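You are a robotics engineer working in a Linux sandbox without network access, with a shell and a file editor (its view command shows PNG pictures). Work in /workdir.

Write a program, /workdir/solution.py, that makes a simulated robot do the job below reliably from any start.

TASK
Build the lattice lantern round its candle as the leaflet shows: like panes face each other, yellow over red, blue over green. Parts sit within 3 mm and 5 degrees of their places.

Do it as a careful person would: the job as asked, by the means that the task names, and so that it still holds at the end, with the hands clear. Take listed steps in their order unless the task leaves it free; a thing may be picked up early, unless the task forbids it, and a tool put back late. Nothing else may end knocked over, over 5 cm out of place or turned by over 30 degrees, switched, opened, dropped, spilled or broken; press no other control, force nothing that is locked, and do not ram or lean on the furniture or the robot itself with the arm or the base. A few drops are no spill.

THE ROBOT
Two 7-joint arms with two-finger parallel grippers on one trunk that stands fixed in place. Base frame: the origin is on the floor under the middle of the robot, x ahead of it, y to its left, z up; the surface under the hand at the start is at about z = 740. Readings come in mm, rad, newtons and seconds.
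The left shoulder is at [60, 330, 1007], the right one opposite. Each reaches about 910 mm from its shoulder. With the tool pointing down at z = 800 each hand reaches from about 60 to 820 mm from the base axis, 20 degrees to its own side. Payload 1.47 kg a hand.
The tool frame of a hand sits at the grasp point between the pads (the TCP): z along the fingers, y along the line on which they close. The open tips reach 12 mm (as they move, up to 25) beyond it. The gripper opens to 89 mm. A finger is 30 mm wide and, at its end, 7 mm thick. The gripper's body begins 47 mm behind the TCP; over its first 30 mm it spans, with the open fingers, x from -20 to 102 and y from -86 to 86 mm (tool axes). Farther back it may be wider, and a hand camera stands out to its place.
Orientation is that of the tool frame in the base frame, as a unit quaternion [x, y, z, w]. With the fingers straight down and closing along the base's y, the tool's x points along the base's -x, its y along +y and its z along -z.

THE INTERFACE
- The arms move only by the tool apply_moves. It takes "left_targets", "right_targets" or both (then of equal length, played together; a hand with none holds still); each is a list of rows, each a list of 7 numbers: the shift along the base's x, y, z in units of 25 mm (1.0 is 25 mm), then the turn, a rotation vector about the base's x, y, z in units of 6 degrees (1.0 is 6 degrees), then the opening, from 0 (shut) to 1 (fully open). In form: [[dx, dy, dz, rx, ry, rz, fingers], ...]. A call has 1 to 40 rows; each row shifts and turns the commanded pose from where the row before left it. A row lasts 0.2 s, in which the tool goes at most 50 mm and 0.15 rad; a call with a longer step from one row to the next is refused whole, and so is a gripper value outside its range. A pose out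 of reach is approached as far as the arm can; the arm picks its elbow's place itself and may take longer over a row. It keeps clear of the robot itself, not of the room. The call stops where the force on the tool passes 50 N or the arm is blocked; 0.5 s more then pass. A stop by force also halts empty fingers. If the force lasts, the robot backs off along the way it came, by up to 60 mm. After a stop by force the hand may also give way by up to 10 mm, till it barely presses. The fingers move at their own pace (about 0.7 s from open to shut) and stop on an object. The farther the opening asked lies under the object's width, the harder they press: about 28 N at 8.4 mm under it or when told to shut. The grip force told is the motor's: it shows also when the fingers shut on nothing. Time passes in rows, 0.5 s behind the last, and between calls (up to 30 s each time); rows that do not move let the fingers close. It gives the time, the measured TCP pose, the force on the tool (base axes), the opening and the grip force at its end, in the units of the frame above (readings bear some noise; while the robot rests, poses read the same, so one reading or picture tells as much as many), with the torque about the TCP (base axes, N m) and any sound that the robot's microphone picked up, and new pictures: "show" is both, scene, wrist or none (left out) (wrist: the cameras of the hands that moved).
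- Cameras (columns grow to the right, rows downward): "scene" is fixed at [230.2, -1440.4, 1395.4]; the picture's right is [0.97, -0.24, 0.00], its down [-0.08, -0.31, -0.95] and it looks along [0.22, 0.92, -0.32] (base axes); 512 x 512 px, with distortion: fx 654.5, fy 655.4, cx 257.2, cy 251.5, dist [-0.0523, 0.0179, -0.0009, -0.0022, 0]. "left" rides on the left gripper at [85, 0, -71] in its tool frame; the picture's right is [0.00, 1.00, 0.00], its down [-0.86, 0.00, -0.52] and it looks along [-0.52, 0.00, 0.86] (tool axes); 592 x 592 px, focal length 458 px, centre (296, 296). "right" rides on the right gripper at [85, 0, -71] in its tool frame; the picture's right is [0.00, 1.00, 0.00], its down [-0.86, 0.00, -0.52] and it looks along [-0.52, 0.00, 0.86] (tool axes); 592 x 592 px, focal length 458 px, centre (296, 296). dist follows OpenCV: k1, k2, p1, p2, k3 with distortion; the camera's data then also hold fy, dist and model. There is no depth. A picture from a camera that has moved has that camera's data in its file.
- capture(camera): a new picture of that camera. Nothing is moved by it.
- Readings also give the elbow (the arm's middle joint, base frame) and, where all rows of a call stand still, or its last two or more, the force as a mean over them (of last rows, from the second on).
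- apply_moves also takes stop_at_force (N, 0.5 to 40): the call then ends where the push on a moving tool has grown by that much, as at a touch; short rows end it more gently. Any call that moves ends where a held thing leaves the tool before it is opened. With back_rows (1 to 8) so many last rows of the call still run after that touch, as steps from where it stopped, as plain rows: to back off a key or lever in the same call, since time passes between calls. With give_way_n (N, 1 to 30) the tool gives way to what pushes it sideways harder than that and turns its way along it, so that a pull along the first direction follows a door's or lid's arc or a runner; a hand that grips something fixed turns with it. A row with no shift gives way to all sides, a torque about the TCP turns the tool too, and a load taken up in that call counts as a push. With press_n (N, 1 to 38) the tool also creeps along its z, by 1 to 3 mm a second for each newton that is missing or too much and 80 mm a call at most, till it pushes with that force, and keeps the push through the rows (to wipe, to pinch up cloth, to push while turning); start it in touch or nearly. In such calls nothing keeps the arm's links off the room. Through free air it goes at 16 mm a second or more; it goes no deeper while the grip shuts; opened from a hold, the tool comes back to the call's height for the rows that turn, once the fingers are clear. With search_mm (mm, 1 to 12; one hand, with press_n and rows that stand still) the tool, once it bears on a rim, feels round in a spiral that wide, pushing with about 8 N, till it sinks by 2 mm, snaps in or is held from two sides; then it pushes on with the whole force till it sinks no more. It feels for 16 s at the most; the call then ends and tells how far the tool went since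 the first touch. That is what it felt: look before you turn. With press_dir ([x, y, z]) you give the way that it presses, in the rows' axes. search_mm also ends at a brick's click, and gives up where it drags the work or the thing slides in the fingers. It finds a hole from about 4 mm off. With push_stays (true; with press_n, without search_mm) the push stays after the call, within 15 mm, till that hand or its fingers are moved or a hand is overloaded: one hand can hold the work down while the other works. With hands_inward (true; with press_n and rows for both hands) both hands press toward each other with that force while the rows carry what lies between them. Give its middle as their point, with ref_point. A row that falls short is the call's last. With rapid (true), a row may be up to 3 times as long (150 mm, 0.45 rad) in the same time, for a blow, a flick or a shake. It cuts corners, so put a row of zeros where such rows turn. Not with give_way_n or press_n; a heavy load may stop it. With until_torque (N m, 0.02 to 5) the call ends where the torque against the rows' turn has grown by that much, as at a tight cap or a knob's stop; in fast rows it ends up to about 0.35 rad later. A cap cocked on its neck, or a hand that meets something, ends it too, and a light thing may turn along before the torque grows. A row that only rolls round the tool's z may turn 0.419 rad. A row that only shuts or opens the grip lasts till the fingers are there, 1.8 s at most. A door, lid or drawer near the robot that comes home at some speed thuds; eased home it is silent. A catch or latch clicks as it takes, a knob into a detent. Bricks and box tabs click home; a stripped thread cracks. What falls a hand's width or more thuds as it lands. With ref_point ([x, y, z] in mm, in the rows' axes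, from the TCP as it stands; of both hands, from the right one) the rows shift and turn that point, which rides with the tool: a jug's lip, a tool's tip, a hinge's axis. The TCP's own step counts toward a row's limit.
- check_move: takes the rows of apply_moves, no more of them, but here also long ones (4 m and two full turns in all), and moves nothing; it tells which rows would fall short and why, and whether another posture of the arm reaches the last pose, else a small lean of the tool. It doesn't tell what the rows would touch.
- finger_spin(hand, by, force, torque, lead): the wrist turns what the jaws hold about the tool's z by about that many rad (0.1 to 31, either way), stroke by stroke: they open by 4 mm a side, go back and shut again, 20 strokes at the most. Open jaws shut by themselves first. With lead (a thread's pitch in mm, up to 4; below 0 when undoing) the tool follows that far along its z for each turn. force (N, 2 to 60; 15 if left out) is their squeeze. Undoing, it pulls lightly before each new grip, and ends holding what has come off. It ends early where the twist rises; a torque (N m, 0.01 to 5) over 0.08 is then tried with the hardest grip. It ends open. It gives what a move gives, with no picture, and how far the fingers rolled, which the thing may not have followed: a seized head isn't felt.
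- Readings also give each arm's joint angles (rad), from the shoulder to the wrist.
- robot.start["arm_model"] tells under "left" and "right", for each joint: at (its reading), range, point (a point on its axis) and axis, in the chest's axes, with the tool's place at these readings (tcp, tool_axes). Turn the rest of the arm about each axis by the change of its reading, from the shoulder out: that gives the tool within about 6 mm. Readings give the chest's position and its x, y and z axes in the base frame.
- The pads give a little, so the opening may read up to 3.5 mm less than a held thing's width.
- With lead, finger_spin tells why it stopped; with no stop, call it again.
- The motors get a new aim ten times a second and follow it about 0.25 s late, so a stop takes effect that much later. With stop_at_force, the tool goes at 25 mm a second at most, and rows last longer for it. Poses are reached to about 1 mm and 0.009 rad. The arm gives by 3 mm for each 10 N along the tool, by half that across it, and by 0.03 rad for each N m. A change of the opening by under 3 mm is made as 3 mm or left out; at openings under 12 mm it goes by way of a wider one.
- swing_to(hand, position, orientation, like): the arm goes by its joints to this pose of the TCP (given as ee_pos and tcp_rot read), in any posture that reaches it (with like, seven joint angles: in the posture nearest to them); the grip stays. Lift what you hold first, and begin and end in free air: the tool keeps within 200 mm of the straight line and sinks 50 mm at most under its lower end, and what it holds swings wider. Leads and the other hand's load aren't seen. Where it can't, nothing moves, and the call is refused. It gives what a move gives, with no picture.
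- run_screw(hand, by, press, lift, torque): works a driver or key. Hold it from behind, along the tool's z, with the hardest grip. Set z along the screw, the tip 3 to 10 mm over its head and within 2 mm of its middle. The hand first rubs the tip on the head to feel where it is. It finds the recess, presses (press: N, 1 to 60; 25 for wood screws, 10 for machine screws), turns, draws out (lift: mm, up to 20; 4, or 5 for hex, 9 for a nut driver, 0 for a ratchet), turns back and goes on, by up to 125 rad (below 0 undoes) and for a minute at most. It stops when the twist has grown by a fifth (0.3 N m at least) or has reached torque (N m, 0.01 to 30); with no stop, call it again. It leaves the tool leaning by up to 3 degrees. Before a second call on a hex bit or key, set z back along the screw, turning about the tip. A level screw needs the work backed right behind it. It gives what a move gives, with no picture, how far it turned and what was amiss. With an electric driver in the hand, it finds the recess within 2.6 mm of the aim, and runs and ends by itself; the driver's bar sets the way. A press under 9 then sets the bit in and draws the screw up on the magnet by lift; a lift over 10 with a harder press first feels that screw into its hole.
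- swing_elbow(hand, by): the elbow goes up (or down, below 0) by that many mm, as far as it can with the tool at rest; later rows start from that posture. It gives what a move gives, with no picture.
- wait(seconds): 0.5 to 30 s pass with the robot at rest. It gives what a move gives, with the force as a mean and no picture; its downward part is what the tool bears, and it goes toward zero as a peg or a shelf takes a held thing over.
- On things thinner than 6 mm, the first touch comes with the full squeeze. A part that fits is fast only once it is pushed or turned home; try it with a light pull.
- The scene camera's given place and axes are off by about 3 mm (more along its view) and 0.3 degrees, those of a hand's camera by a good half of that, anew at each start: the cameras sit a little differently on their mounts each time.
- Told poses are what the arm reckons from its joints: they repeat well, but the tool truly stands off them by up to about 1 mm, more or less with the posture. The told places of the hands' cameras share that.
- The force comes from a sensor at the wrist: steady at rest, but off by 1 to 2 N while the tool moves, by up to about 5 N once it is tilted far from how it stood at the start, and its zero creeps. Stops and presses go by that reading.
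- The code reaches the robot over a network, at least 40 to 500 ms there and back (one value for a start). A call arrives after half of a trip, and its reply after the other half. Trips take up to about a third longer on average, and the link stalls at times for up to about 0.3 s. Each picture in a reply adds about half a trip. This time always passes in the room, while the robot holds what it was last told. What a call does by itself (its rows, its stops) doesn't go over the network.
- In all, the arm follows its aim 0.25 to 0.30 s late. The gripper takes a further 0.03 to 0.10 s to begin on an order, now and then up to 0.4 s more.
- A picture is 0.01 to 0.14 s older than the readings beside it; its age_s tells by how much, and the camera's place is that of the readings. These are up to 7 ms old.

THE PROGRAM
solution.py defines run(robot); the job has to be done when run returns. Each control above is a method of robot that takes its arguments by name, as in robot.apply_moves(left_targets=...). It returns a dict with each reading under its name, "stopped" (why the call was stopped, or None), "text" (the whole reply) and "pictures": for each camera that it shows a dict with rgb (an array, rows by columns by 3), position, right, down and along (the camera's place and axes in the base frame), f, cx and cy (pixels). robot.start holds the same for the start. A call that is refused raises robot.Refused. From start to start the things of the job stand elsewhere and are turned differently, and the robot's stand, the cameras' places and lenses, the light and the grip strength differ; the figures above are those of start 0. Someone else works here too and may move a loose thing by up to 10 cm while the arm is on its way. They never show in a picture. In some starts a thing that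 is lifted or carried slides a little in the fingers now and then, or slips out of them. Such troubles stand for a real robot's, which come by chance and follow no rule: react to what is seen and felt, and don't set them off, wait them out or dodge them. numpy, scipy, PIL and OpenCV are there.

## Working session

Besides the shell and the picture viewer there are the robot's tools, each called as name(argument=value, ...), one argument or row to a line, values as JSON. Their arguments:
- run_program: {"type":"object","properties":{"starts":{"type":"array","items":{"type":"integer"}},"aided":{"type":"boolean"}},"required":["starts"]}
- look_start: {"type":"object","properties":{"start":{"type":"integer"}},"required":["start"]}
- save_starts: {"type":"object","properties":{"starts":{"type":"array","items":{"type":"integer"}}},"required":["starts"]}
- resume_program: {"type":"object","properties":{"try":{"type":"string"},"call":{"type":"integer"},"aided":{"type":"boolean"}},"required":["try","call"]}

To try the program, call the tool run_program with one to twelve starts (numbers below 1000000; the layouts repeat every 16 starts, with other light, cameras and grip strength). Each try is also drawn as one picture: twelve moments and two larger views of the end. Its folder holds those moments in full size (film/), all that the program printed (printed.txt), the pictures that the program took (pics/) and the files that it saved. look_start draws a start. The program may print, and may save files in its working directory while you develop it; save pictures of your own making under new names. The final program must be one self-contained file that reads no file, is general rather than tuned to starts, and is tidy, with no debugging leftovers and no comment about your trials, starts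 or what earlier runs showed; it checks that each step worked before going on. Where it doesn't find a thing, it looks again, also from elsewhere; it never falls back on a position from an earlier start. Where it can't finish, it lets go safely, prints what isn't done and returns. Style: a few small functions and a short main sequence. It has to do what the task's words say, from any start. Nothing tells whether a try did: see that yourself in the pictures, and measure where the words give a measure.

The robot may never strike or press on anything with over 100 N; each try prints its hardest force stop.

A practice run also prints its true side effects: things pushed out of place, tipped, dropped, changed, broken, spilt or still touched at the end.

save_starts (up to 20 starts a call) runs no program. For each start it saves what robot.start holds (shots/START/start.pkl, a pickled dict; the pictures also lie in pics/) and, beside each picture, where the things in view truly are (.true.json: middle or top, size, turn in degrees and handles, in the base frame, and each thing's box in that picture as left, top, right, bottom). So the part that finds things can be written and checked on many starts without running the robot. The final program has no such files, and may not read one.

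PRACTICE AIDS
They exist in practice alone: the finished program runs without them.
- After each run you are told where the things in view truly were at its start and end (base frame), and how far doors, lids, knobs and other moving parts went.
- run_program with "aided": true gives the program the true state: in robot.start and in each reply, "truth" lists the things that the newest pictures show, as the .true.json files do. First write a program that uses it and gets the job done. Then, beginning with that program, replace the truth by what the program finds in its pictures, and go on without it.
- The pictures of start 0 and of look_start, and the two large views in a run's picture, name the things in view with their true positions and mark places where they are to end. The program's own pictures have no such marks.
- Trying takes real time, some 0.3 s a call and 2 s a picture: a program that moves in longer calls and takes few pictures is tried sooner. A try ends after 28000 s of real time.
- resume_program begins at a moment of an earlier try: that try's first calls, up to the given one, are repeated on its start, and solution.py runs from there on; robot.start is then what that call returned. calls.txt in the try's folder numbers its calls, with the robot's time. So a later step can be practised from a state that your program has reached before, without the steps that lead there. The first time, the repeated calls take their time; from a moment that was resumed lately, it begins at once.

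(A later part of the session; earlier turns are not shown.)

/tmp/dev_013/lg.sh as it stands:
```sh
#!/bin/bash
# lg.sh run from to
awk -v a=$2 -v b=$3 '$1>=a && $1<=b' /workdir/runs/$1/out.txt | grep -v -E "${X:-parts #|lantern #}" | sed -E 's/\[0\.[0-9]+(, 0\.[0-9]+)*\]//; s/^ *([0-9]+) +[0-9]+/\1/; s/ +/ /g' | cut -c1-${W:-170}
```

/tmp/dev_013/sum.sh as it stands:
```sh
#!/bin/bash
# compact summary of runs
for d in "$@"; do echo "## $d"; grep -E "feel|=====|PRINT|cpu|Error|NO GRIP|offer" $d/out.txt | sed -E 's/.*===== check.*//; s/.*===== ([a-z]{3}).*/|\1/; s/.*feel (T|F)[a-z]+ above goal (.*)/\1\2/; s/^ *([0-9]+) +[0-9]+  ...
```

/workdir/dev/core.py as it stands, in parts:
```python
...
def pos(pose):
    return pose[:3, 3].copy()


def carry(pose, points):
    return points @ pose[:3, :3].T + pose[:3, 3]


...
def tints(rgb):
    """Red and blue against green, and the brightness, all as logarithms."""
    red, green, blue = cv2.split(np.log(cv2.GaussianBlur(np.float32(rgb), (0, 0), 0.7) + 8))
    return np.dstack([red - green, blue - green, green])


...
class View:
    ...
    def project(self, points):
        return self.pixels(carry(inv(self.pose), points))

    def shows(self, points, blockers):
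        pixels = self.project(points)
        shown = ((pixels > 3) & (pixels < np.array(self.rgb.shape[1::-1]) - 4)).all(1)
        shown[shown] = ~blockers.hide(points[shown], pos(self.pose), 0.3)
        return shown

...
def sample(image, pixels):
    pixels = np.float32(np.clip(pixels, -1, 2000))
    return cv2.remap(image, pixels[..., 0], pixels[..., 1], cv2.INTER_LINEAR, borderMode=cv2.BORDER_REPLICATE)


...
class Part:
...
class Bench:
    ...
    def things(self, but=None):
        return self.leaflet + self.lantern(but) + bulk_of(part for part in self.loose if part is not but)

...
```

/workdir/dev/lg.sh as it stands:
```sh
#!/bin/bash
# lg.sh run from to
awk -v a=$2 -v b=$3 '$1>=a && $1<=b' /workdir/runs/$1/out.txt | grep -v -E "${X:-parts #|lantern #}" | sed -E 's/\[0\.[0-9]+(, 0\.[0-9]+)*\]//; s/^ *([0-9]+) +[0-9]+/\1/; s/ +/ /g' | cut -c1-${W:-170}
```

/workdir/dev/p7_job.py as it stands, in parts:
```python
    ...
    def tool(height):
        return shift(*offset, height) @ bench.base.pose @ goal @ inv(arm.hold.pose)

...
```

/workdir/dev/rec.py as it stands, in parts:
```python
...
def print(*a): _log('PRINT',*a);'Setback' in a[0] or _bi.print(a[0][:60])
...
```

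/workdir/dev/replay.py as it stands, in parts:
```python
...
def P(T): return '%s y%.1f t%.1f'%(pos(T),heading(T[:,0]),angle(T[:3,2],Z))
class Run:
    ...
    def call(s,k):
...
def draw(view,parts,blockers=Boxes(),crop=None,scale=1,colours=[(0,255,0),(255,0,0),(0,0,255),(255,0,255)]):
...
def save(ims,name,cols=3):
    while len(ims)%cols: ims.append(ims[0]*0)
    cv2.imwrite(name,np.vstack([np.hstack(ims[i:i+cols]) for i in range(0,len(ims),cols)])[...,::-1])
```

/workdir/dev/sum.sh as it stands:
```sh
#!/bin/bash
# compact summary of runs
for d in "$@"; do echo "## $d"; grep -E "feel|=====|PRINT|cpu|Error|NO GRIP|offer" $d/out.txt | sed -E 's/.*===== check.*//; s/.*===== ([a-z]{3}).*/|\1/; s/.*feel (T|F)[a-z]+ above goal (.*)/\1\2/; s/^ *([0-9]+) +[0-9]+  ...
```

run_program(
  starts=[17,18,19,20,21,22,23,25,26,28,30,31],
  aided=true,
)

```text
start 17: the program ran to its end; ended at 1967 s after 1226 calls; force stops 0; side effects: none; picture: runs/014_start17/film.png
truly, at the start (base frame, mm): lantern base middle [613.0, 154.0, 758.0], turned -47.0 degrees; grooved post middle [610.0, 502.0, 818.0], turned -89.0 degrees; grooved post middle [610.0, 446.0, 818.0], turned -89.0 degrees; grooved post middle [611.0, 390.0, 818.0], turned -89.0 degrees; grooved post middle [612.0, 334.0, 818.0], turned -89.0 degrees; red pane middle [568.0, -213.0, 774.0], turned -86.0 degrees; yellow pane middle [561.0, -103.0, 774.0], turned -86.0 degrees; cross rail middle [354.0, 525.0, 757.0], turned 124.0 degrees; green pane middle [641.0, -98.0, 774.0], turned -86.0 degrees; blue pane middle [608.0, -210.0, 774.0], turned -86.0 degrees; cross rail middle [667.0, 355.0, 746.0], turned -89.0 degrees; red pane middle [601.0, -101.0, 774.0], turned -86.0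 degrees; yellow pane middle [648.0, -208.0, 774.0], turned -86.0 degrees; cross rail middle [439.0, 384.0, 757.0], turned 19.0 degrees; green pane middle [528.0, -216.0, 774.0], turned -86.0 degrees; blue pane middle [521.0, -106.0, 774.0], turned -86.0 degrees
truly, at the end (base frame, mm): lantern base middle [540.0, 81.0, 758.0], turned -47.0 degrees; grooved post middle [597.0, 79.0, 824.0], turned -137.0 degrees; grooved post middle [538.0, 24.0, 823.0], turned 133.0 degrees; grooved post middle [483.0, 83.0, 824.0], turned -137.0 degrees; grooved post middle [542.0, 138.0, 823.0], turned -137.0 degrees; red pane middle [512.0, 111.0, 792.0], turned -137.0 degrees; yellow pane middle [513.0, 110.0, 854.0], turned 43.0 degrees; green pane middle [570.0, 108.0, 792.0], turned 133.0 degrees; blue pane middle [570.0, 108.0, 854.0], turned -47.0 degrees; cross rail middle [570.0, 108.0, 823.0], turned 133.0 degrees; cross rail middle [511.0, 53.0, 823.0], turned -47.0 degrees; green pane middle [511.0, 53.0, 792.0], turned 133.0 degrees; blue pane middle [512.0, 54.0, 854.0], turned 133.0 degrees; cross rail middle [513.0, 110.0, 823.0], turned -137.0 degrees; top frame middle [540.0, 81.0, 886.0], turned -137.0 degrees; brass roof middle [540.0, 81.0, 915.0], turned -136.0 degrees
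The lantern is built.

start 18: the program ran to its end; ended at 1693 s after 962 calls; force stops 0; side effects: lantern rail1 on the floor; picture: runs/014_start18/film.png
truly, at the start (base frame, mm): lantern base middle [631.0, -22.0, 758.0], turned -5.0 degrees; grooved post middle [729.0, 362.0, 818.0], turned -90.0 degrees; grooved post middle [728.0, 306.0, 818.0], turned -90.0 degrees; grooved post middle [728.0, 250.0, 818.0], turned -90.0 degrees; grooved post middle [728.0, 194.0, 818.0], turned -90.0 degrees; red pane middle [648.0, -325.0, 774.0], turned -88.0 degrees; yellow pane middle [644.0, -215.0, 774.0], turned -88.0 degrees; cross rail middle [648.0, 200.0, 757.0], turned 84.0 degrees; green pane middle [724.0, -212.0, 774.0], turned -88.0 degrees; blue pane middle [688.0, -324.0, 774.0], turned -88.0 degrees; cross rail middle [460.0, 384.0, 754.0], turned 22.0 degrees; red pane middle [684.0, -214.0, 774.0], turned -88.0 degrees; yellow pane middle [728.0, -322.0, 774.0], turned -88.0 degrees; cross rail middle [554.0, 148.0, 754.0], turned -30.0 degrees; green pane middle [608.0, -326.0, 774.0], turned -88.0 degrees; blue pane middle [604.0, -216.0, 774.0], turned -88.0 degrees
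truly, at the end (base frame, mm): lantern base middle [600.0, -2.0, 758.0], turned -5.0 degrees; grooved post middle [557.0, -39.0, 823.0], turned -95.0 degrees; grooved post middle [564.0, 41.0, 823.0], turned -94.0 degrees; grooved post middle [637.0, -46.0, 823.0], turned -95.0 degrees; grooved post middle [644.0, 34.0, 823.0], turned -95.0 degrees; red pane middle [562.0, 1.0, 792.0], turned 85.0 degrees; cross rail middle [641.0, -7.0, 823.0], turned 85.0 degrees; green pane middle [605.0, 38.0, 792.0], turned 175.0 degrees; blue pane middle [688.0, -324.0, 774.0], turned -88.0 degrees; cross rail middle [333.0, 340.0, 6.0], turned -8.0 degrees; red pane middle [641.0, -5.0, 792.0], turned -96.0 degrees; yellow pane middle [728.0, -322.0, 774.0], turned -88.0 degrees; cross rail middle [597.0, -43.0, 823.0], turned 175.0 degrees; green pane middle [598.0, -42.0, 792.0], turned -5.0 degrees; blue pane middle [604.0, -216.0, 774.0], turned -88.0 degrees; cross rail middle [562.0, 1.0, 823.0], turned -95.0 degrees
    ^^^^^^^^^^^^^^^^^^^^^^^^^^^^^^^
RuntimeError: dev abort

start 19: the program ran to its end; ended at 2378 s after 1279 calls; force stops 0; side effects: none; picture: runs/014_start19/film.png
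truly, at the start (base frame, mm): lantern base middle [645.0, -8.0, 758.0], turned -149.0 degrees; grooved post middle [722.0, 349.0, 818.0], turned -90.0 degrees; grooved post middle [722.0, 293.0, 818.0], turned -90.0 degrees; grooved post middle [722.0, 237.0, 818.0], turned -90.0 degrees; grooved post middle [722.0, 181.0, 818.0], turned -90.0 degrees; red pane middle [657.0, -391.0, 774.0], turned -100.0 degrees; yellow pane middle [675.0, -282.0, 774.0], turned -100.0 degrees; cross rail middle [542.0, 167.0, 757.0], turned 149.0 degrees; green pane middle [754.0, -296.0, 774.0], turned -100.0 degrees; blue pane middle [696.0, -397.0, 774.0], turned -100.0 degrees; cross rail middle [637.0, 125.0, 746.0], turned -179.0 degrees; red pane middle [715.0, -289.0, 774.0], turned -100.0 degrees; yellow pane middle [735.0, -404.0, 774.0], turned -100.0 degrees; cross rail middle [456.0, 152.0, 755.0], turned -12.0 degrees; green pane middle [617.0, -384.0, 774.0], turned -100.0 degrees; blue pane middle [636.0, -275.0, 774.0], turned -100.0 degrees
truly, at the end (base frame, mm): lantern base middle [597.0, -1.0, 758.0], turned -149.0 degrees; grooved post middle [543.0, 13.0, 824.0], turned -58.0 degrees; grooved post middle [584.0, -56.0, 823.0], turned -149.0 degrees; grooved post middle [653.0, -14.0, 824.0], turned -149.0 degrees; cross rail middle [564.0, -21.0, 823.0], turned 121.0 degrees; red pane middle [619.0, -34.0, 792.0], turned -149.0 degrees; yellow pane middle [619.0, -35.0, 854.0], turned -149.0 degrees; green pane middle [564.0, -22.0, 792.0], turned 121.0 degrees; blue pane middle [564.0, -22.0, 854.0], turned -59.0 degrees; cross rail middle [619.0, -35.0, 823.0], turned 31.0 degrees; top frame middle [598.0, -1.0, 886.0], turned 121.0 degrees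; brass roof middle [599.0, 0.0, 915.0], turned -149.0 degrees; pane board middle [625.0, -329.0, 751.0], turned -100.0 degrees; post board middle [610.0, 265.0, 751.0], turned -90.0 degrees
The lantern is built.

start 20: the program ran to its end; ended at 2462 s after 1343 calls; force stops 0; side effects: none; picture: runs/014_start20/film.png
truly, at the start (base frame, mm): lantern base middle [494.0, 140.0, 758.0], turned -144.0 degrees; grooved post middle [628.0, 547.0, 818.0], turned -84.0 degrees; grooved post middle [633.0, 491.0, 818.0], turned -84.0 degrees; grooved post middle [639.0, 435.0, 818.0], turned -84.0 degrees; grooved post middle [645.0, 379.0, 818.0], turned -84.0 degrees; red pane middle [564.0, -158.0, 774.0], turned -90.0 degrees; yellow pane middle [564.0, -48.0, 774.0], turned -90.0 degrees; cross rail middle [409.0, 543.0, 757.0], turned 173.0 degrees; green pane middle [644.0, -48.0, 774.0], turned -90.0 degrees; blue pane middle [604.0, -158.0, 774.0], turned -90.0 degrees; cross rail middle [422.0, 424.0, 757.0], turned 43.0 degrees; red pane middle [604.0, -48.0, 774.0], turned -90.0 degrees; yellow pane middle [644.0, -158.0, 774.0], turned -90.0 degrees; cross rail middle [387.0, 476.0, 757.0], turned -16.0 degrees; green pane middle [524.0, -158.0, 774.0], turned -90.0 degrees; blue pane middle [524.0, -48.0, 774.0], turned -90.0 degrees
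truly, at the end (base frame, mm): lantern base middle [494.0, 140.0, 758.0], turned -144.0 degrees; grooved post middle [550.0, 131.0, 823.0], turned -144.0 degrees; grooved post middle [485.0, 84.0, 824.0], turned -144.0 degrees; grooved post middle [438.0, 148.0, 823.0], turned -143.0 degrees; grooved post middle [502.0, 196.0, 823.0], turned -144.0 degrees; red pane middle [471.0, 172.0, 792.0], turned -144.0 degrees; yellow pane middle [470.0, 173.0, 854.0], turned -144.0 degrees; cross rail middle [462.0, 116.0, 823.0], turned 126.0 degrees; green pane middle [527.0, 164.0, 792.0], turned -54.0 degrees; blue pane middle [462.0, 116.0, 854.0], turned -54.0 degrees; cross rail middle [518.0, 108.0, 823.0], turned 36.0 degrees; red pane middle [518.0, 108.0, 792.0], turned -144.0 degrees; yellow pane middle [518.0, 108.0, 854.0], turned -144.0 degrees; cross rail middle [471.0, 172.0, 823.0], turned 36.0 degrees; green pane middle [462.0, 117.0, 792.0], turned -54.0 degrees; blue pane middle [527.0, 163.0, 854.0], turned -54.0 degrees
The lantern is built.

start 21: the program ran to its end; ended at 1615 s after 1035 calls; force stops 0; side effects: none; picture: runs/014_start21/film.png
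truly, at the start (base frame, mm): lantern base middle [513.0, -13.0, 758.0], turned 156.0 degrees; grooved post middle [622.0, 349.0, 818.0], turned -90.0 degrees; grooved post middle [622.0, 293.0, 818.0], turned -90.0 degrees; grooved post middle [622.0, 237.0, 818.0], turned -90.0 degrees; grooved post middle [622.0, 181.0, 818.0], turned -90.0 degrees; red pane middle [573.0, -330.0, 774.0], turned -92.0 degrees; yellow pane middle [577.0, -220.0, 774.0], turned -92.0 degrees; cross rail middle [385.0, 121.0, 746.0], turned -10.0 degrees; green pane middle [657.0, -223.0, 774.0], turned -92.0 degrees; blue pane middle [613.0, -332.0, 774.0], turned -92.0 degrees; cross rail middle [522.0, 151.0, 757.0], turned 169.0 degrees; red pane middle [617.0, -222.0, 774.0], turned -92.0 degrees; yellow pane middle [653.0, -333.0, 774.0], turned -92.0 degrees; cross rail middle [351.0, 260.0, 747.0], turned 103.0 degrees; green pane middle [533.0, -329.0, 774.0], turned -92.0 degrees; blue pane middle [537.0, -219.0, 774.0], turned -92.0 degrees
truly, at the end (base frame, mm): lantern base middle [513.0, -13.0, 758.0], turned 156.0 degrees; grooved post middle [493.0, 40.0, 823.0], turned -114.0 degrees; grooved post middle [460.0, -33.0, 823.0], turned -114.0 degrees; grooved post middle [534.0, -66.0, 823.0], turned -24.0 degrees; grooved post middle [566.0, 8.0, 823.0], turned -23.0 degrees; red pane middle [476.0, 4.0, 792.0], turned -113.0 degrees; yellow pane middle [577.0, -216.0, 774.0], turned -93.0 degrees; cross rail middle [385.0, 121.0, 746.0], turned -10.0 degrees; green pane middle [706.0, -247.0, 742.0], turned -91.0 degrees; blue pane middle [512.0, -479.0, 764.0], turned -92.0 degrees; cross rail middle [522.0, 151.0, 757.0], turned 169.0 degrees; red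 pane middle [550.0, -29.0, 792.0], turned -114.0 degrees; yellow pane middle [748.0, -418.0, 764.0], turned -92.0 degrees; cross rail middle [351.0, 260.0, 747.0], turned 103.0 degrees; green pane middle [498.0, -50.0, 792.0], turned 156.0 degrees; blue pane middle [537.0, -219.0, 774.0], turned -92.0 degrees
    ^^^^^^^^^^^^^^^^^^^^^^^^^^^^^^^
RuntimeError: dev abort

start 22: the program ran to its end; ended at 2420 s after 1381 calls; force stops 0; side effects: none; picture: runs/014_start22/film.png
truly, at the start (base frame, mm): lantern base middle [613.0, -39.0, 758.0], turned -116.0 degrees; grooved post middle [622.0, 299.0, 818.0], turned -90.0 degrees; grooved post middle [622.0, 243.0, 818.0], turned -90.0 degrees; grooved post middle [622.0, 187.0, 818.0], turned -90.0 degrees; grooved post middle [622.0, 131.0, 818.0], turned -90.0 degrees; red pane middle [552.0, -445.0, 774.0], turned -94.0 degrees; yellow pane middle [559.0, -336.0, 774.0], turned -94.0 degrees; cross rail middle [435.0, 270.0, 757.0], turned -90.0 degrees; green pane middle [639.0, -341.0, 774.0], turned -94.0 degrees; blue pane middle [592.0, -448.0, 774.0], turned -94.0 degrees; cross rail middle [449.0, 155.0, 757.0], turned -54.0 degrees; red pane middle [599.0, -338.0, 774.0], turned -94.0 degrees; yellow pane middle [632.0, -451.0, 774.0], turned -94.0 degrees; cross rail middle [488.0, 347.0, 747.0], turned 171.0 degrees; green pane middle [512.0, -443.0, 774.0], turned -94.0 degrees; blue pane middle [519.0, -333.0, 774.0], turned -94.0 degrees
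truly, at the end (base frame, mm): lantern base middle [527.0, -55.0, 758.0], turned -102.0 degrees; grooved post middle [496.0, -8.0, 824.0], turned 169.0 degrees; grooved post middle [480.0, -86.0, 823.0], turned -12.0 degrees; grooved post middle [575.0, -24.0, 823.0], turned -101.0 degrees; red pane middle [488.0, -46.0, 792.0], turned 79.0 degrees; cross rail middle [489.0, -47.0, 823.0], turned -102.0 degrees; green pane middle [536.0, -15.0, 792.0], turned 168.0 degrees; blue pane middle [536.0, -15.0, 854.0], turned -12.0 degrees; cross rail middle [520.0, -93.0, 823.0], turned 168.0 degrees; yellow pane middle [489.0, -46.0, 854.0], turned 79.0 degrees; cross rail middle [536.0, -15.0, 823.0], turned 168.0 degrees; green pane middle [520.0, -94.0, 792.0], turned -12.0 degrees; blue pane middle [520.0, -94.0, 854.0], turned 168.0 degrees; top frame middle [528.0, -54.0, 886.0], turned 78.0 degrees; brass roof middle [529.0, -55.0, 915.0], turned -102.0 degrees; pane board middle [514.0, -388.0, 751.0], turned -94.0 degrees
The lantern is built.

start 23: the program ran to its end; ended at 2110 s after 1244 calls; force stops 0; side effects: none; picture: runs/014_start23/film.png
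truly, at the start (base frame, mm): lantern base middle [614.0, -29.0, 758.0], turned 48.0 degrees; grooved post middle [666.0, 311.0, 818.0], turned -90.0 degrees; grooved post middle [666.0, 255.0, 818.0], turned -90.0 degrees; grooved post middle [666.0, 199.0, 818.0], turned -90.0 degrees; grooved post middle [666.0, 143.0, 818.0], turned -90.0 degrees; red pane middle [631.0, -438.0, 774.0], turned -85.0 degrees; yellow pane middle [621.0, -329.0, 774.0], turned -85.0 degrees; cross rail middle [468.0, 250.0, 757.0], turned -177.0 degrees; green pane middle [701.0, -322.0, 774.0], turned -85.0 degrees; blue pane middle [671.0, -435.0, 774.0], turned -85.0 degrees; cross rail middle [498.0, 166.0, 757.0], turned 59.0 degrees; red pane middle [661.0, -325.0, 774.0], turned -85.0 degrees; yellow pane middle [711.0, -431.0, 774.0], turned -85.0 degrees; cross rail middle [416.0, 313.0, 757.0], turned -47.0 degrees; green pane middle [591.0, -442.0, 774.0], turned -85.0 degrees; blue pane middle [581.0, -332.0, 774.0], turned -85.0 degrees
truly, at the end (base frame, mm): lantern base middle [592.0, -9.0, 758.0], turned 48.0 degrees; grooved post middle [589.0, 48.0, 823.0], turned -132.0 degrees; grooved post middle [536.0, -12.0, 823.0], turned -132.0 degrees; grooved post middle [595.0, -65.0, 823.0], turned -132.0 degrees; grooved post middle [649.0, -5.0, 824.0], turned -132.0 degrees; red pane middle [563.0, 19.0, 792.0], turned 49.0 degrees; yellow pane middle [562.0, 19.0, 854.0], turned 48.0 degrees; cross rail middle [622.0, -35.0, 823.0], turned -132.0 degrees; green pane middle [620.0, 21.0, 792.0], turned -42.0 degrees; blue pane middle [619.0, 21.0, 854.0], turned -42.0 degrees; cross rail middle [620.0, 21.0, 823.0], turned -42.0 degrees; red pane middle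 [622.0, -35.0, 792.0], turned 48.0 degrees; cross rail middle [563.0, 19.0, 823.0], turned -132.0 degrees; green pane middle [565.0, -39.0, 792.0], turned -42.0 degrees; blue pane middle [566.0, -38.0, 854.0], turned -42.0 degrees; cross rail middle [566.0, -38.0, 823.0], turned 138.0 degrees
The lantern is built.

start 25: the program ran to its end; ended at 2788 s after 1579 calls; force stops 0; side effects: none; picture: runs/014_start25/film.png
truly, at the start (base frame, mm): lantern base middle [714.0, 40.0, 758.0], turned 71.0 degrees; grooved post middle [722.0, 399.0, 818.0], turned -90.0 degrees; grooved post middle [722.0, 343.0, 818.0], turned -90.0 degrees; grooved post middle [722.0, 287.0, 818.0], turned -90.0 degrees; grooved post middle [722.0, 231.0, 818.0], turned -90.0 degrees; red pane middle [652.0, -284.0, 774.0], turned -92.0 degrees; yellow pane middle [656.0, -174.0, 774.0], turned -92.0 degrees; cross rail middle [510.0, 456.0, 746.0], turned 0.0 degrees; green pane middle [736.0, -176.0, 774.0], turned -92.0 degrees; blue pane middle [692.0, -285.0, 774.0], turned -92.0 degrees; cross rail middle [751.0, 456.0, 746.0], turned -44.0 degrees; red pane middle [696.0, -175.0, 774.0], turned -92.0 degrees; yellow pane middle [732.0, -286.0, 774.0], turned -92.0 degrees; cross rail middle [540.0, 268.0, 757.0], turned 82.0 degrees; green pane middle [612.0, -282.0, 774.0], turned -92.0 degrees; blue pane middle [616.0, -172.0, 774.0], turned -92.0 degrees
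truly, at the end (base frame, mm): lantern base middle [599.0, 0.0, 758.0], turned 71.0 degrees; grooved post middle [624.0, -51.0, 823.0], turned -110.0 degrees; grooved post middle [548.0, -24.0, 824.0], turned -19.0 degrees; grooved post middle [575.0, 51.0, 823.0], turned 71.0 degrees; grooved post middle [651.0, 25.0, 824.0], turned -109.0 degrees; cross rail middle [613.0, 38.0, 823.0], turned 161.0 degrees; green pane middle [562.0, 14.0, 792.0], turned -109.0 degrees; blue pane middle [562.0, 14.0, 854.0], turned -109.0 degrees; cross rail middle [562.0, 14.0, 823.0], turned -110.0 degrees; red pane middle [613.0, 38.0, 792.0], turned 161.0 degrees; yellow pane middle [613.0, 38.0, 854.0], turned 161.0 degrees; top frame middle [600.0, 1.0, 886.0], turned 71.0 degrees; brass roof middle [601.0, 0.0, 915.0], turned -19.0 degrees; teal cloth middle [529.0, -575.0, 758.0], its own corners [[511.0, -569.0, 741.0], [466.0, -505.0, 755.0], [518.0, -473.0, 749.0], [606.0, -656.0, 741.0]], 30% lying open; post board middle [610.0, 315.0, 751.0], turned -90.0 degrees
The lantern is built.

start 26: the program ran to its end; ended at 2133 s after 1347 calls; force stops 0; side effects: none; picture: runs/014_start26/film.png
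truly, at the start (base frame, mm): lantern base middle [684.0, -9.0, 758.0], turned 70.0 degrees; grooved post middle [722.0, 349.0, 818.0], turned -90.0 degrees; grooved post middle [722.0, 293.0, 818.0], turned -90.0 degrees; grooved post middle [722.0, 237.0, 818.0], turned -90.0 degrees; grooved post middle [722.0, 181.0, 818.0], turned -90.0 degrees; red pane middle [680.0, -332.0, 774.0], turned -75.0 degrees; yellow pane middle [652.0, -226.0, 774.0], turned -75.0 degrees; cross rail middle [523.0, 287.0, 757.0], turned -105.0 degrees; green pane middle [729.0, -205.0, 774.0], turned -75.0 degrees; blue pane middle [719.0, -322.0, 774.0], turned -75.0 degrees; cross rail middle [542.0, 149.0, 757.0], turned 88.0 degrees; red pane middle [690.0, -216.0, 774.0], turned -75.0 degrees; yellow pane middle [757.0, -312.0, 774.0], turned -75.0 degrees; cross rail middle [451.0, 402.0, 746.0], turned 76.0 degrees; green pane middle [641.0, -342.0, 774.0], turned -75.0 degrees; blue pane middle [613.0, -236.0, 774.0], turned -75.0 degrees
truly, at the end (base frame, mm): lantern base middle [597.0, -1.0, 758.0], turned 70.0 degrees; grooved post middle [573.0, 51.0, 824.0], turned -109.0 degrees; grooved post middle [546.0, -25.0, 824.0], turned -110.0 degrees; grooved post middle [622.0, -52.0, 824.0], turned -110.0 degrees; grooved post middle [649.0, 24.0, 823.0], turned -110.0 degrees; yellow pane middle [560.0, 13.0, 854.0], turned 70.0 degrees; green pane middle [611.0, 38.0, 792.0], turned -20.0 degrees; blue pane middle [612.0, 38.0, 854.0], turned -19.0 degrees; cross rail middle [612.0, 38.0, 823.0], turned -20.0 degrees; red pane middle [560.0, 14.0, 792.0], turned 70.0 degrees; cross rail middle [560.0, 13.0, 823.0], turned 71.0 degrees; top frame middle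 [598.0, -1.0, 886.0], turned -110.0 degrees; brass roof middle [598.0, -1.0, 915.0], turned 160.0 degrees; teal cloth middle [529.0, -625.0, 758.0], its own corners [[511.0, -619.0, 741.0], [466.0, -555.0, 755.0], [518.0, -523.0, 749.0], [606.0, -706.0, 741.0]], 30% lying open; post board middle [610.0, 265.0, 751.0], turned -90.0 degrees; pane board middle [625.0, -290.0, 751.0], turned -75.0 degrees
The lantern is built.

start 28: the program ran to its end; ended at 2160 s after 1330 calls; force stops 0; side effects: none; picture: runs/014_start28/film.png
truly, at the start (base frame, mm): lantern base middle [494.0, 104.0, 758.0], turned -10.0 degrees; grooved post middle [622.0, 499.0, 818.0], turned -90.0 degrees; grooved post middle [622.0, 443.0, 818.0], turned -90.0 degrees; grooved post middle [622.0, 387.0, 818.0], turned -90.0 degrees; grooved post middle [622.0, 331.0, 818.0], turned -90.0 degrees; red pane middle [559.0, -227.0, 774.0], turned -93.0 degrees; yellow pane middle [565.0, -117.0, 774.0], turned -93.0 degrees; cross rail middle [436.0, 370.0, 757.0], turned -50.0 degrees; green pane middle [645.0, -121.0, 774.0], turned -93.0 degrees; blue pane middle [599.0, -229.0, 774.0], turned -93.0 degrees; cross rail middle [590.0, 279.0, 746.0], turned 166.0 degrees; red pane middle [605.0, -119.0, 774.0], turned -93.0 degrees; yellow pane middle [639.0, -231.0, 774.0], turned -93.0 degrees; cross rail middle [410.0, 441.0, 757.0], turned 135.0 degrees; green pane middle [519.0, -224.0, 774.0], turned -93.0 degrees; blue pane middle [526.0, -115.0, 774.0], turned -93.0 degrees
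truly, at the end (base frame, mm): lantern base middle [494.0, 104.0, 758.0], turned -10.0 degrees; grooved post middle [526.0, 57.0, 824.0], turned -100.0 degrees; grooved post middle [448.0, 71.0, 823.0], turned -100.0 degrees; grooved post middle [462.0, 150.0, 823.0], turned 170.0 degrees; red pane middle [454.0, 112.0, 792.0], turned -100.0 degrees; yellow pane middle [455.0, 111.0, 854.0], turned -100.0 degrees; cross rail middle [455.0, 111.0, 823.0], turned 80.0 degrees; green pane middle [488.0, 65.0, 792.0], turned 170.0 degrees; blue pane middle [488.0, 65.0, 854.0], turned 170.0 degrees; cross rail middle [488.0, 65.0, 823.0], turned -10.0 degrees; top frame middle [495.0, 104.0, 886.0], turned -100.0 degrees; brass roof middle [494.0, 104.0, 915.0], turned 169.0 degrees; teal cloth middle [429.0, -476.0, 758.0], its own corners [[411.0, -470.0, 741.0], [366.0, -405.0, 755.0], [418.0, -373.0, 749.0], [506.0, -556.0, 741.0]], 30% lying open; post board middle [509.0, 415.0, 751.0], turned -90.0 degrees; glass holder middle [628.0, -408.0, 778.0], turned -90.0 degrees; pane board middle [520.0, -169.0, 751.0], turned -93.0 degrees
The lantern is built.

start 30: the program ran to its end; ended at 2469 s after 1364 calls; force stops 0; side effects: none; picture: runs/014_start30/film.png
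truly, at the start (base frame, mm): lantern base middle [483.0, 26.0, 758.0], turned -58.0 degrees; grooved post middle [622.0, 399.0, 818.0], turned -90.0 degrees; grooved post middle [622.0, 343.0, 818.0], turned -90.0 degrees; grooved post middle [622.0, 287.0, 818.0], turned -90.0 degrees; grooved post middle [622.0, 231.0, 818.0], turned -90.0 degrees; red pane middle [560.0, -315.0, 774.0], turned -94.0 degrees; yellow pane middle [567.0, -205.0, 774.0], turned -94.0 degrees; cross rail middle [531.0, 469.0, 747.0], turned 179.0 degrees; green pane middle [647.0, -211.0, 774.0], turned -94.0 degrees; blue pane middle [600.0, -318.0, 774.0], turned -94.0 degrees; cross rail middle [370.0, 263.0, 757.0], turned 86.0 degrees; red pane middle [607.0, -208.0, 774.0], turned -94.0 degrees; yellow pane middle [640.0, -320.0, 774.0], turned -94.0 degrees; cross rail middle [423.0, 330.0, 757.0], turned -118.0 degrees; green pane middle [520.0, -312.0, 774.0], turned -94.0 degrees; blue pane middle [528.0, -203.0, 774.0], turned -94.0 degrees
truly, at the end (base frame, mm): lantern base middle [483.0, 26.0, 758.0], turned -58.0 degrees; grooved post middle [471.0, -29.0, 823.0], turned -148.0 degrees; grooved post middle [496.0, 81.0, 823.0], turned 122.0 degrees; grooved post middle [428.0, 38.0, 824.0], turned -57.0 degrees; grooved post middle [539.0, 13.0, 824.0], turned -148.0 degrees; red pane middle [463.0, 60.0, 792.0], turned -148.0 degrees; yellow pane middle [462.0, 60.0, 854.0], turned -148.0 degrees; cross rail middle [450.0, 4.0, 823.0], turned 122.0 degrees; cross rail middle [462.0, 60.0, 823.0], turned -148.0 degrees; red pane middle [505.0, -8.0, 792.0], turned -148.0 degrees; yellow pane middle [505.0, -8.0, 854.0], turned -148.0 degrees; cross rail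 middle [505.0, -8.0, 823.0], turned -148.0 degrees; green pane middle [450.0, 4.0, 792.0], turned -58.0 degrees; blue pane middle [450.0, 4.0, 854.0], turned -58.0 degrees; top frame middle [484.0, 25.0, 886.0], turned -148.0 degrees; brass roof middle [484.0, 25.0, 915.0], turned -148.0 degrees
The lantern is built.

start 31: the program ran to its end; ended at 1786 s after 1150 calls; force stops 0; side effects: none; picture: runs/014_start31/film.png
truly, at the start (base frame, mm): lantern base middle [584.0, 12.0, 758.0], turned 26.0 degrees; grooved post middle [677.0, 398.0, 818.0], turned -93.0 degrees; grooved post middle [675.0, 342.0, 818.0], turned -93.0 degrees; grooved post middle [672.0, 286.0, 818.0], turned -93.0 degrees; grooved post middle [669.0, 230.0, 818.0], turned -93.0 degrees; red pane middle [596.0, -320.0, 774.0], turned -92.0 degrees; yellow pane middle [599.0, -210.0, 774.0], turned -92.0 degrees; cross rail middle [482.0, 334.0, 757.0], turned -118.0 degrees; green pane middle [679.0, -213.0, 774.0], turned -92.0 degrees; blue pane middle [636.0, -321.0, 774.0], turned -92.0 degrees; cross rail middle [490.0, 240.0, 757.0], turned 67.0 degrees; red pane middle [639.0, -211.0, 774.0], turned -92.0 degrees; yellow pane middle [676.0, -323.0, 774.0], turned -92.0 degrees; cross rail middle [576.0, 301.0, 757.0], turned 3.0 degrees; green pane middle [556.0, -319.0, 774.0], turned -92.0 degrees; blue pane middle [559.0, -209.0, 774.0], turned -92.0 degrees
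truly, at the end (base frame, mm): lantern base middle [584.0, 12.0, 758.0], turned 26.0 degrees; grooved post middle [637.0, -6.0, 824.0], turned 116.0 degrees; grooved post middle [530.0, 30.0, 823.0], turned -154.0 degrees; grooved post middle [602.0, 66.0, 823.0], turned -153.0 degrees; red pane middle [566.0, 49.0, 792.0], turned -153.0 degrees; yellow pane middle [567.0, 48.0, 854.0], turned -153.0 degrees; cross rail middle [567.0, 48.0, 823.0], turned 26.0 degrees; top frame middle [584.0, 13.0, 886.0], turned 27.0 degrees; brass roof middle [583.0, 13.0, 915.0], turned -63.0 degrees; teal cloth middle [479.0, -576.0, 758.0], its own corners [[460.0, -570.0, 741.0], [416.0, -505.0, 755.0], [467.0, -473.0, 749.0], [555.0, -656.0, 741.0]], 30% lying open; post board middle [561.0, 319.0, 751.0], turned -93.0 degrees; pane board middle [555.0, -264.0, 751.0], turned -92.0 degrees
The lantern is built.
```

```bash
cd /workdir; sed -i 's/s\/.\*NO GRIP\/NG\//s\/.*NO GRIP.*\/NG\//' dev/sum.sh; W=1000 bash dev/sum.sh runs/014_* | sed -E 's/ <[0-9]+ INJ [0-9]+\.>/*/g; s/<[0-9]+ The lantern is built.>//; s/ \|/|/g'; grep -h weight runs/014_*/out.txt | awk '{k=$NF; v=$4; if(!(k in lo)||v<lo[k])lo[k]=v; if(!(k in hi)||v>hi[k])hi[k]=v} END{for(k in lo) print k,lo[k],hi[k]}'
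```

```text
## runs/014_start17
F0.0 T8.3|can|pos|pos|pos*|pos|pos|red NG|red|gre|gre|rai|rai*|rai|rai*|rai|rai HO|blu|blu*|blu|yel*|yel HO|yel T48.7|top*|top|roo  n1226 t1967 cpu187 

## runs/014_start18
F0.0 T8.7|can|pos|pos|pos|pos|red NG*|red|red|gre|gre|rai NG*|rai|rai*|rai NG|rai NG NG T9.0|rai <750 no rail is to be seen.>|rai <790 no rail is to be seen.>|rai <847 rail notthere.>|rai <904 rail notthere.>|rai <961 rail notthere.> if _S['fails']>=5: raise RuntimeError('dev abort') RuntimeError: dev abort n962 t1693 cpu175 

## runs/014_start19
F0.0 T7.9|can <118 candle does not go into its place.> T8.0|can <183 candle does not go into its place.> T8.0|can <248 candle does not go into its place.> T8.3|can|pos|pos*|pos|pos|pos|red|red|gre|gre|rai NG NG NG|rai|rai F-8.0|rai*|rai NG NG T8.5 F-8.0|blu*|blu|blu|yel|yel|top*|top|roo  n1276 t2378 cpu214 

## runs/014_start20
|can*|can HO|pos|pos|pos|pos|red|red|gre|gre*|gre F-8.0|rai NG*|rai NG|rai NG*|rai NG HO|rai NG <765 rail has moved.>|rai NG|rai NG NG*|rai NG NG <932 rail has moved.>|rai NG NG <996 rail has moved.>|rai NG NG T9.0 F-8.0|blu NG|blu|yel|yel|top|roo  n1343 t2462 cpu190 

## runs/014_start21
|can|pos|pos|pos*|pos|pos*|pos|red NG*|red|red <478 right 7 (right hand): the >|red NG <536 red pane notthere.>|red NG HO|gre NG|gre*|gre NG NG NG T8.4 NG NG NG T7.3 NG NG NG T7.9 <848 green pane is still hemmed in.>|gre NG NG NG T8.1 NG NG NG <940 there is no room to take the green pane.>|gre NG NG NG <987 there is no room to take the green pane.>|gre NG NG NG <1034 there is no room to take the green pane.> if _S['fails']>=5: raise RuntimeError('dev abort') RuntimeError: dev abort n1035 t1616 cpu229 

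## runs/014_start22
<78 base has moved.>|can HO|pos*|pos|pos*|pos|pos|pos|red|red|gre|gre|rai NG NG NG|rai NG|rai NG*|rai NG HO|rai NG NG T10.3|blu*|blu|blu|yel <1004 right 8 (right hand): the >|yel HO <1079 left 1 (right hand): the h> T11.4|yel NG|yel NG HO|top*|top|roo  n1380 t2420 cpu183 

## runs/014_start23
F0.0 T8.1|can*|can|pos|pos|pos|pos|red|red|gre|gre*|gre|rai NG NG NG*|rai <621 left 4 (left hand): the he>|rai HO|rai NG NG NG*|rai|rai|rai*|rai|blu|blu|yel|yel T5.9|top|roo <1157 left 5 (left hand): the he>|roo  n1244 t2110 cpu149 

## runs/014_start25
F0.0 T8.9|can HO|pos*|pos|pos*|pos|pos|pos*|pos HO|red|red|gre|gre|rai T5.6 T5.4 T5.4 T4.7 T5.0 T4.7 <790 rail does not go into its place.> T8.1|rai T5.7 T5.8|rai*|rai HO|rai*|rai HO|rai HO|blu|blu|yel|yel T50.3|top*|top|roo*|roo  n1578 t2787 cpu224 

## runs/014_start26
F0.0 T8.3|can NG|pos|pos*|pos HO|pos|pos|red*|red NG|red NG NG T10.0 NG NG <528 there is no room to take the red pane.>|red HO|gre NG|gre|rai NG HO|rai NG|rai*|rai HO|rai NG|blu*|blu HO|blu|yel|yel|top|roo*|roo  n1347 t2133 cpu180 

## runs/014_start28
|can*|can|pos*|pos|pos|pos|pos|red|red*|red HO|gre NG|gre*|gre|rai|rai*|rai <778 rail has moved.>|rai|rai HO|rai HO|blu|blu|yel|yel <1094 right 4 (right hand): the >|yel|top|roo*|roo  n1330 t2160 cpu208 

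## runs/014_start30
|can|pos*|pos|pos*|pos|pos|pos|red|red*|red|gre*|gre|gre*|gre|rai NG|rai NG|rai NG*|rai NG HO|rai NG NG T7.7|blu|blu*|blu|yel|yel*|yel|top*|top|roo  n1364 t2469 cpu233 

## runs/014_start31
|can|pos|pos|pos*|pos|pos*|pos|red*|red|red|gre|gre*|gre|rai|rai|rai|rai*|rai HO|blu|blu|yel|yel|top|roo*|roo  n1150 t1786 cpu166 

rail -0.3 1.4
frame 0.4 1.6
candle 0.0 1.0
roof 1.2 1.6
post -0.3 1.3
pane -0.3 1.2
```

```bash
cd /workdir && n=$(grep "goal 48.7" runs/014_start17/out.txt | awk '{print $1}'); echo A; W=200 bash dev/lg.sh 014_start17 $((n-8)) $((n+14)); echo C; X="parts #" W=210 bash dev/lg.sh 014_start19 100 119; echo D; bash dev/lg.sh 014_start20 755 765;  bash dev/lg.sh 014_start20 925 932; bash dev/lg.sh 014_start20 990 996; bash dev/lg.sh 014_start28 772 778; echo G; bash dev/lg.sh 014_start25 715 745; echo F;  W=230 bash dev/lg.sh 014_start22 1055 1080
```

```text
A
1041 held #140 [-0.2 0. -0.5] [ 0. -0.1 0.1] s0.79 ERR [ 1.7 -1. -0. ] 0 tilt0
1045 held #142 [-0.1 -0. 0.1] [ 0.1 -0.1 -0.1] s0.78 ERR [ 1.2 -0.7 -0.1] 0 tilt0
1047 ! apply r [567.2 51.4 932. ] F [-0.7 0.3 -0.1] op 3.9 []
1047 feel True above goal 48.7
1049 held #144 [ 0.1 -0.1 -0. ] [0. 0.1 0.1] s0.76 ERR [ 1.2 -1.1 0. ] -0 tilt0
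1050 NOT HOME
1054 held #145 [-0.1 -0.1 0.1] [-0. -0.1 0.2] s0.78 ERR [ 1.5 -0.9 -0.3] -0 tilt0
1058 held #147 [-0. 0.1 -0.1] [ 0. -0.1 -0.1] s0.78 ERR [ 1.5 -1.5 0.2] 0 tilt0
1060 ! apply r [568. 51.9 883.1] F [-0.6 0.1 0.5] op 3.9 []
1060 feel True above goal -0.1
C
108 measure #5 candle [678.5 286.8 771.9] y0.2 t0.0 d1.3 s0.74 
113 last look #6 [679.4 287.5 771.9] y30.1 t0.0 s0.49 
116 grasped left op 30.0 cost 16 depth 30.0 use seat lean 16 roll 38
118 weight 0.1 candle
118 REFUSED swing_to {'position': [582.89, -9.45, 963.84], 'orientation': [0.95, 0.27, -0.13, 0.04], 'like': [0.48, 0.71, 0.0, 1.06, 0.0, 1.37, 1.03]} it found no way there; nothing moved
118 PRINT Setback: the candle does not go into its place.
D
760 measure #96 rail [409.6 542.8 757.8] y173.0 t0.0 d0.6 s0.76 ERR [ 0.6 -0.2 0.8] -0 tilt0
765 last look #97 [409.7 542.9 757.8] y173.0 t0.0 s0.00 
765 PRINT Setback: the rail has moved.
927 measure #110 rail [385.9 312.1 747.5] y116.4 t0.0 d0.1 s0.81 
932 last look #111 [385.6 312.3 747.4] y116.4 t0.0 s0.21 
932 PRINT Setback: the rail has moved.
991 measure #114 rail [385.9 312. 747.4] y116.4 t0.0 d0.2 s0.80 
996 last look #115 [385.6 312.5 747.4] y116.4 t0.0 s0.20 
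996 PRINT Setback: the rail has moved.
773 measure #93 rail [433. 370.4 757.9] y130.5 t0.0 d0.4 s0.81 ERR [-1. 1.4 0.9] 0 tilt0
778 last look #94 [433. 370.3 757.9] y130.5 t0.0 s0.00 
778 PRINT Setback: the rail has moved.
G
716 held #90 [-0.1 -0.1 -0.6] [-0. -0.2 -0.1] s0.53 
720 held #92 [0. 0. 0.] [-0. 0.1 0. ] s0.57 
722 ! apply l [590. -39.4 849.4] F [ 0. -0.4 0.6] op 11.9 []
722 feel True above goal 5.6
724 held #94 [0. 0. 0.] [-0. 0. -0.] s0.00 
725 NOT HOME
729 held #95 [-0.1 -0. 0. ] [-0. -0.1 -0. ] s0.54 
733 held #97 [-0.1 0. 0.2] [-0. -0.1 -0. ] s0.59 
735 ! apply l [590.1 -39.8 849.5] F [ 0.5 -0.5 1.2] op 11.9 []
735 feel True above goal 5.4
737 held #99 [0. 0. 0.] [-0. -0. -0.] s0.00 
738 NOT HOME
742 held #100 [-0.1 0. 0. ] [-0. -0.1 -0. ] s0.54 
F
1058 last look #136 [ 638.8 -336. 764.8] y81.5 t90.0 s0.71 ERR [-1.2 2. 0.8] 1 tilt90
1061 grasped right op 68.9 cost 36 depth 3.2 use pass lean 0 roll 188
1063 weight 0.6 yellow pane
1063 offer [ 450. -150. 930.] -2.5
1078 measure #137 yellow pane [ 450.3 -130.5 931. ] y-180.0 t0.0 d2.0 s0.66 ERR [0.3 1.5 0. ] 0 tilt180
1078 pane [ 450.3 -130.5 931. ] y-180.0 t0.0 ERR [0.3 1.5 0. ] 0 tilt180 rack [ 575.4 -390.3 740. ] y-3.6 t0.0
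1079 ! apply l [ 450.8 -133.8 1092.8] F [0.9 0. 0.2] op 80.3 ['heard: thud', 'stopped in row 1 (right hand): the held thing left the tool; the commanded pose is now the measured one']
1079 PRINT Setback: the left arm stopped short (stopped in row 1 (right hand): the held thing left the tool; the commanded pose is now the measured one).
```

```bash
cd /workdir/dev && cat > t10.py <<'E'
from replay import *
ims=[]
for d,k in(('014_start20',97),('014_start20',111),('014_start28',94)):
    r=Run(d);b,(v,kind,pose,bl)=r.call(k);ims.append(draw(v[0],[Part(kind,pose)],bl,crop=(pos(pose),150),scale=1.5))
    x=v[0];p=x.project(carry(pose,kind.shape.filling));print(np.median(sample(tints(x.rgb)-x.camera.table_tint,p[None])[0],0).round(2).tolist(),np.median(sample(x.rgb,p[None])[0],0))
r=Run('014_start25')
b,(v,kind,pose,bl)=r.call(89);ims.append(draw(v[0],[Part(kind,pose)],bl,crop=(pos(pose),150),scale=1.5));print(P(pose))
for k in(92,94):
    b,(x,kind,hold)=r.call(k);pose=x.tool@hold;ims.append(draw(x,[Part(kind,pose)],b.things(),crop=(pos(pose),200),scale=1.125))
    p=x.project(carry(pose,kind.shape.filling));print(np.median(sample(tints(x.rgb)-x.camera.table_tint,p[None])[0][x.shows(carry(pose,kind.shape.filling),x.hands)],0).round(2).tolist())
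save(ims,'/workdir/v1.png')
E
python3 t10.py; bash lg.sh 014_start25 700 715; X="parts #" bash lg.sh 014_start25 716 722 | grep lantern; bash lg.sh 014_start25 845 900 | grep -E "measure|grasped|feel"; grep -B8 "goal 5.9" ../runs/014_start23/out.txt | cut -c1-150;  grep -A3 "goal 5.9" ../runs/014_start23/out.txt | cut -c1-150
```

```text
[-0.03999999910593033, -0.009999999776482582, 0.15000000596046448] [228.5 192.  133. ]
[0.0, 0.20000000298023224, -0.18000000715255737] [168. 136. 118.]
[-0.05999999865889549, 0.05999999865889549, 0.27000001072883606] [212. 184. 138.]
[454.5 382.2 753.9] y-119.2 t20.0
[0.2800000011920929, -0.03999999910593033, -1.7799999713897705]
[0.5099999904632568, -0.05000000074505806, -2.3299999237060547]
703 measure #88 rail [455. 382.2 753.9] y60.8 t20.0 d0.6 s0.78 
708 last look #89 [454.5 382.2 753.9] y-119.2 t20.0 s0.77 
711 grasped left op 11.9 cost 8 depth 12.7 use seat lean 17 roll 224
713 weight 0.3 rail
716 lantern #91 True [-0. 0.3 0. ] [-0. 0. 0.1] ERR [0.4 0.3 0.7] -0 tilt0
720 lantern #93 True [ 0.1 -0.2 -0. ] [-0. 0. -0.] ERR [0.5 0.1 0.7] -0 tilt0
846 measure #121 rail [455.2 382.5 754. ] y60.5 t20.0 d1.3 s0.78 
855 measure #122 rail [455.2 382.6 754.1] y60.4 t19.5 d1.2 s0.79 
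863 grasped left op 11.9 cost 8 depth 12.7 use seat lean 16 roll 224
874 feel True above goal 5.7
887 feel True above goal 5.8
900 feel True above goal 0.5
1062  1828  last look #139 [ 711.  -431.2  774. ] y95.5 t0.0 s0.72 ERR [ 0.  -0.2  0. ] 0 tilt0
1065  1834  grasped right op 4.1 cost 0 depth 19.0 use seat lean 0 roll 256
1067  1838  weight 0.6 yellow pane
1070  1841  held #140 [ 0.1 -0.1 -0.1] [-0.  -0.3  0.1] s0.77 ERR [-0.5 -1.1 -0.5] 0 tilt0
1070  1841  lantern #141 True [-0.  -0.1  0. ] [ 0.   0.  -0.1] [0.59] ERR [-0.4 -0.3  0.4] 0 tilt0
1074  1845  held #142 [-0.1 -0.1  0.1] [-0.  -0.1  0.1] s0.77 ERR [-1.3 -0.7 -0.5] 0 tilt0
1074  1845  lantern #143 True [-0.1 -0.   0. ] [ 0.   0.  -0.1] [0.58] ERR [-0.6 -0.3  0.4] 0 tilt0
1076  1852   ! apply r [620.6 -34.4 889.2] F [0.4 0.6 0.8] op 4.1 []
1076  1852  feel True above goal 5.9
1076  1852  feel True above goal 5.9
1078  1853  held #144 [-0.  -0.1  6.9] [-0.  -0.   0.1] s0.63 ERR [-1.  -1.  -1.4] 0 tilt0
1080  1857 ===== check
1093  1875  lantern #145 True [0.  0.1 0. ] [-0.   0.   0.2] [0.61] ERR [-0.5 -0.2  0.4] 1 tilt0
```

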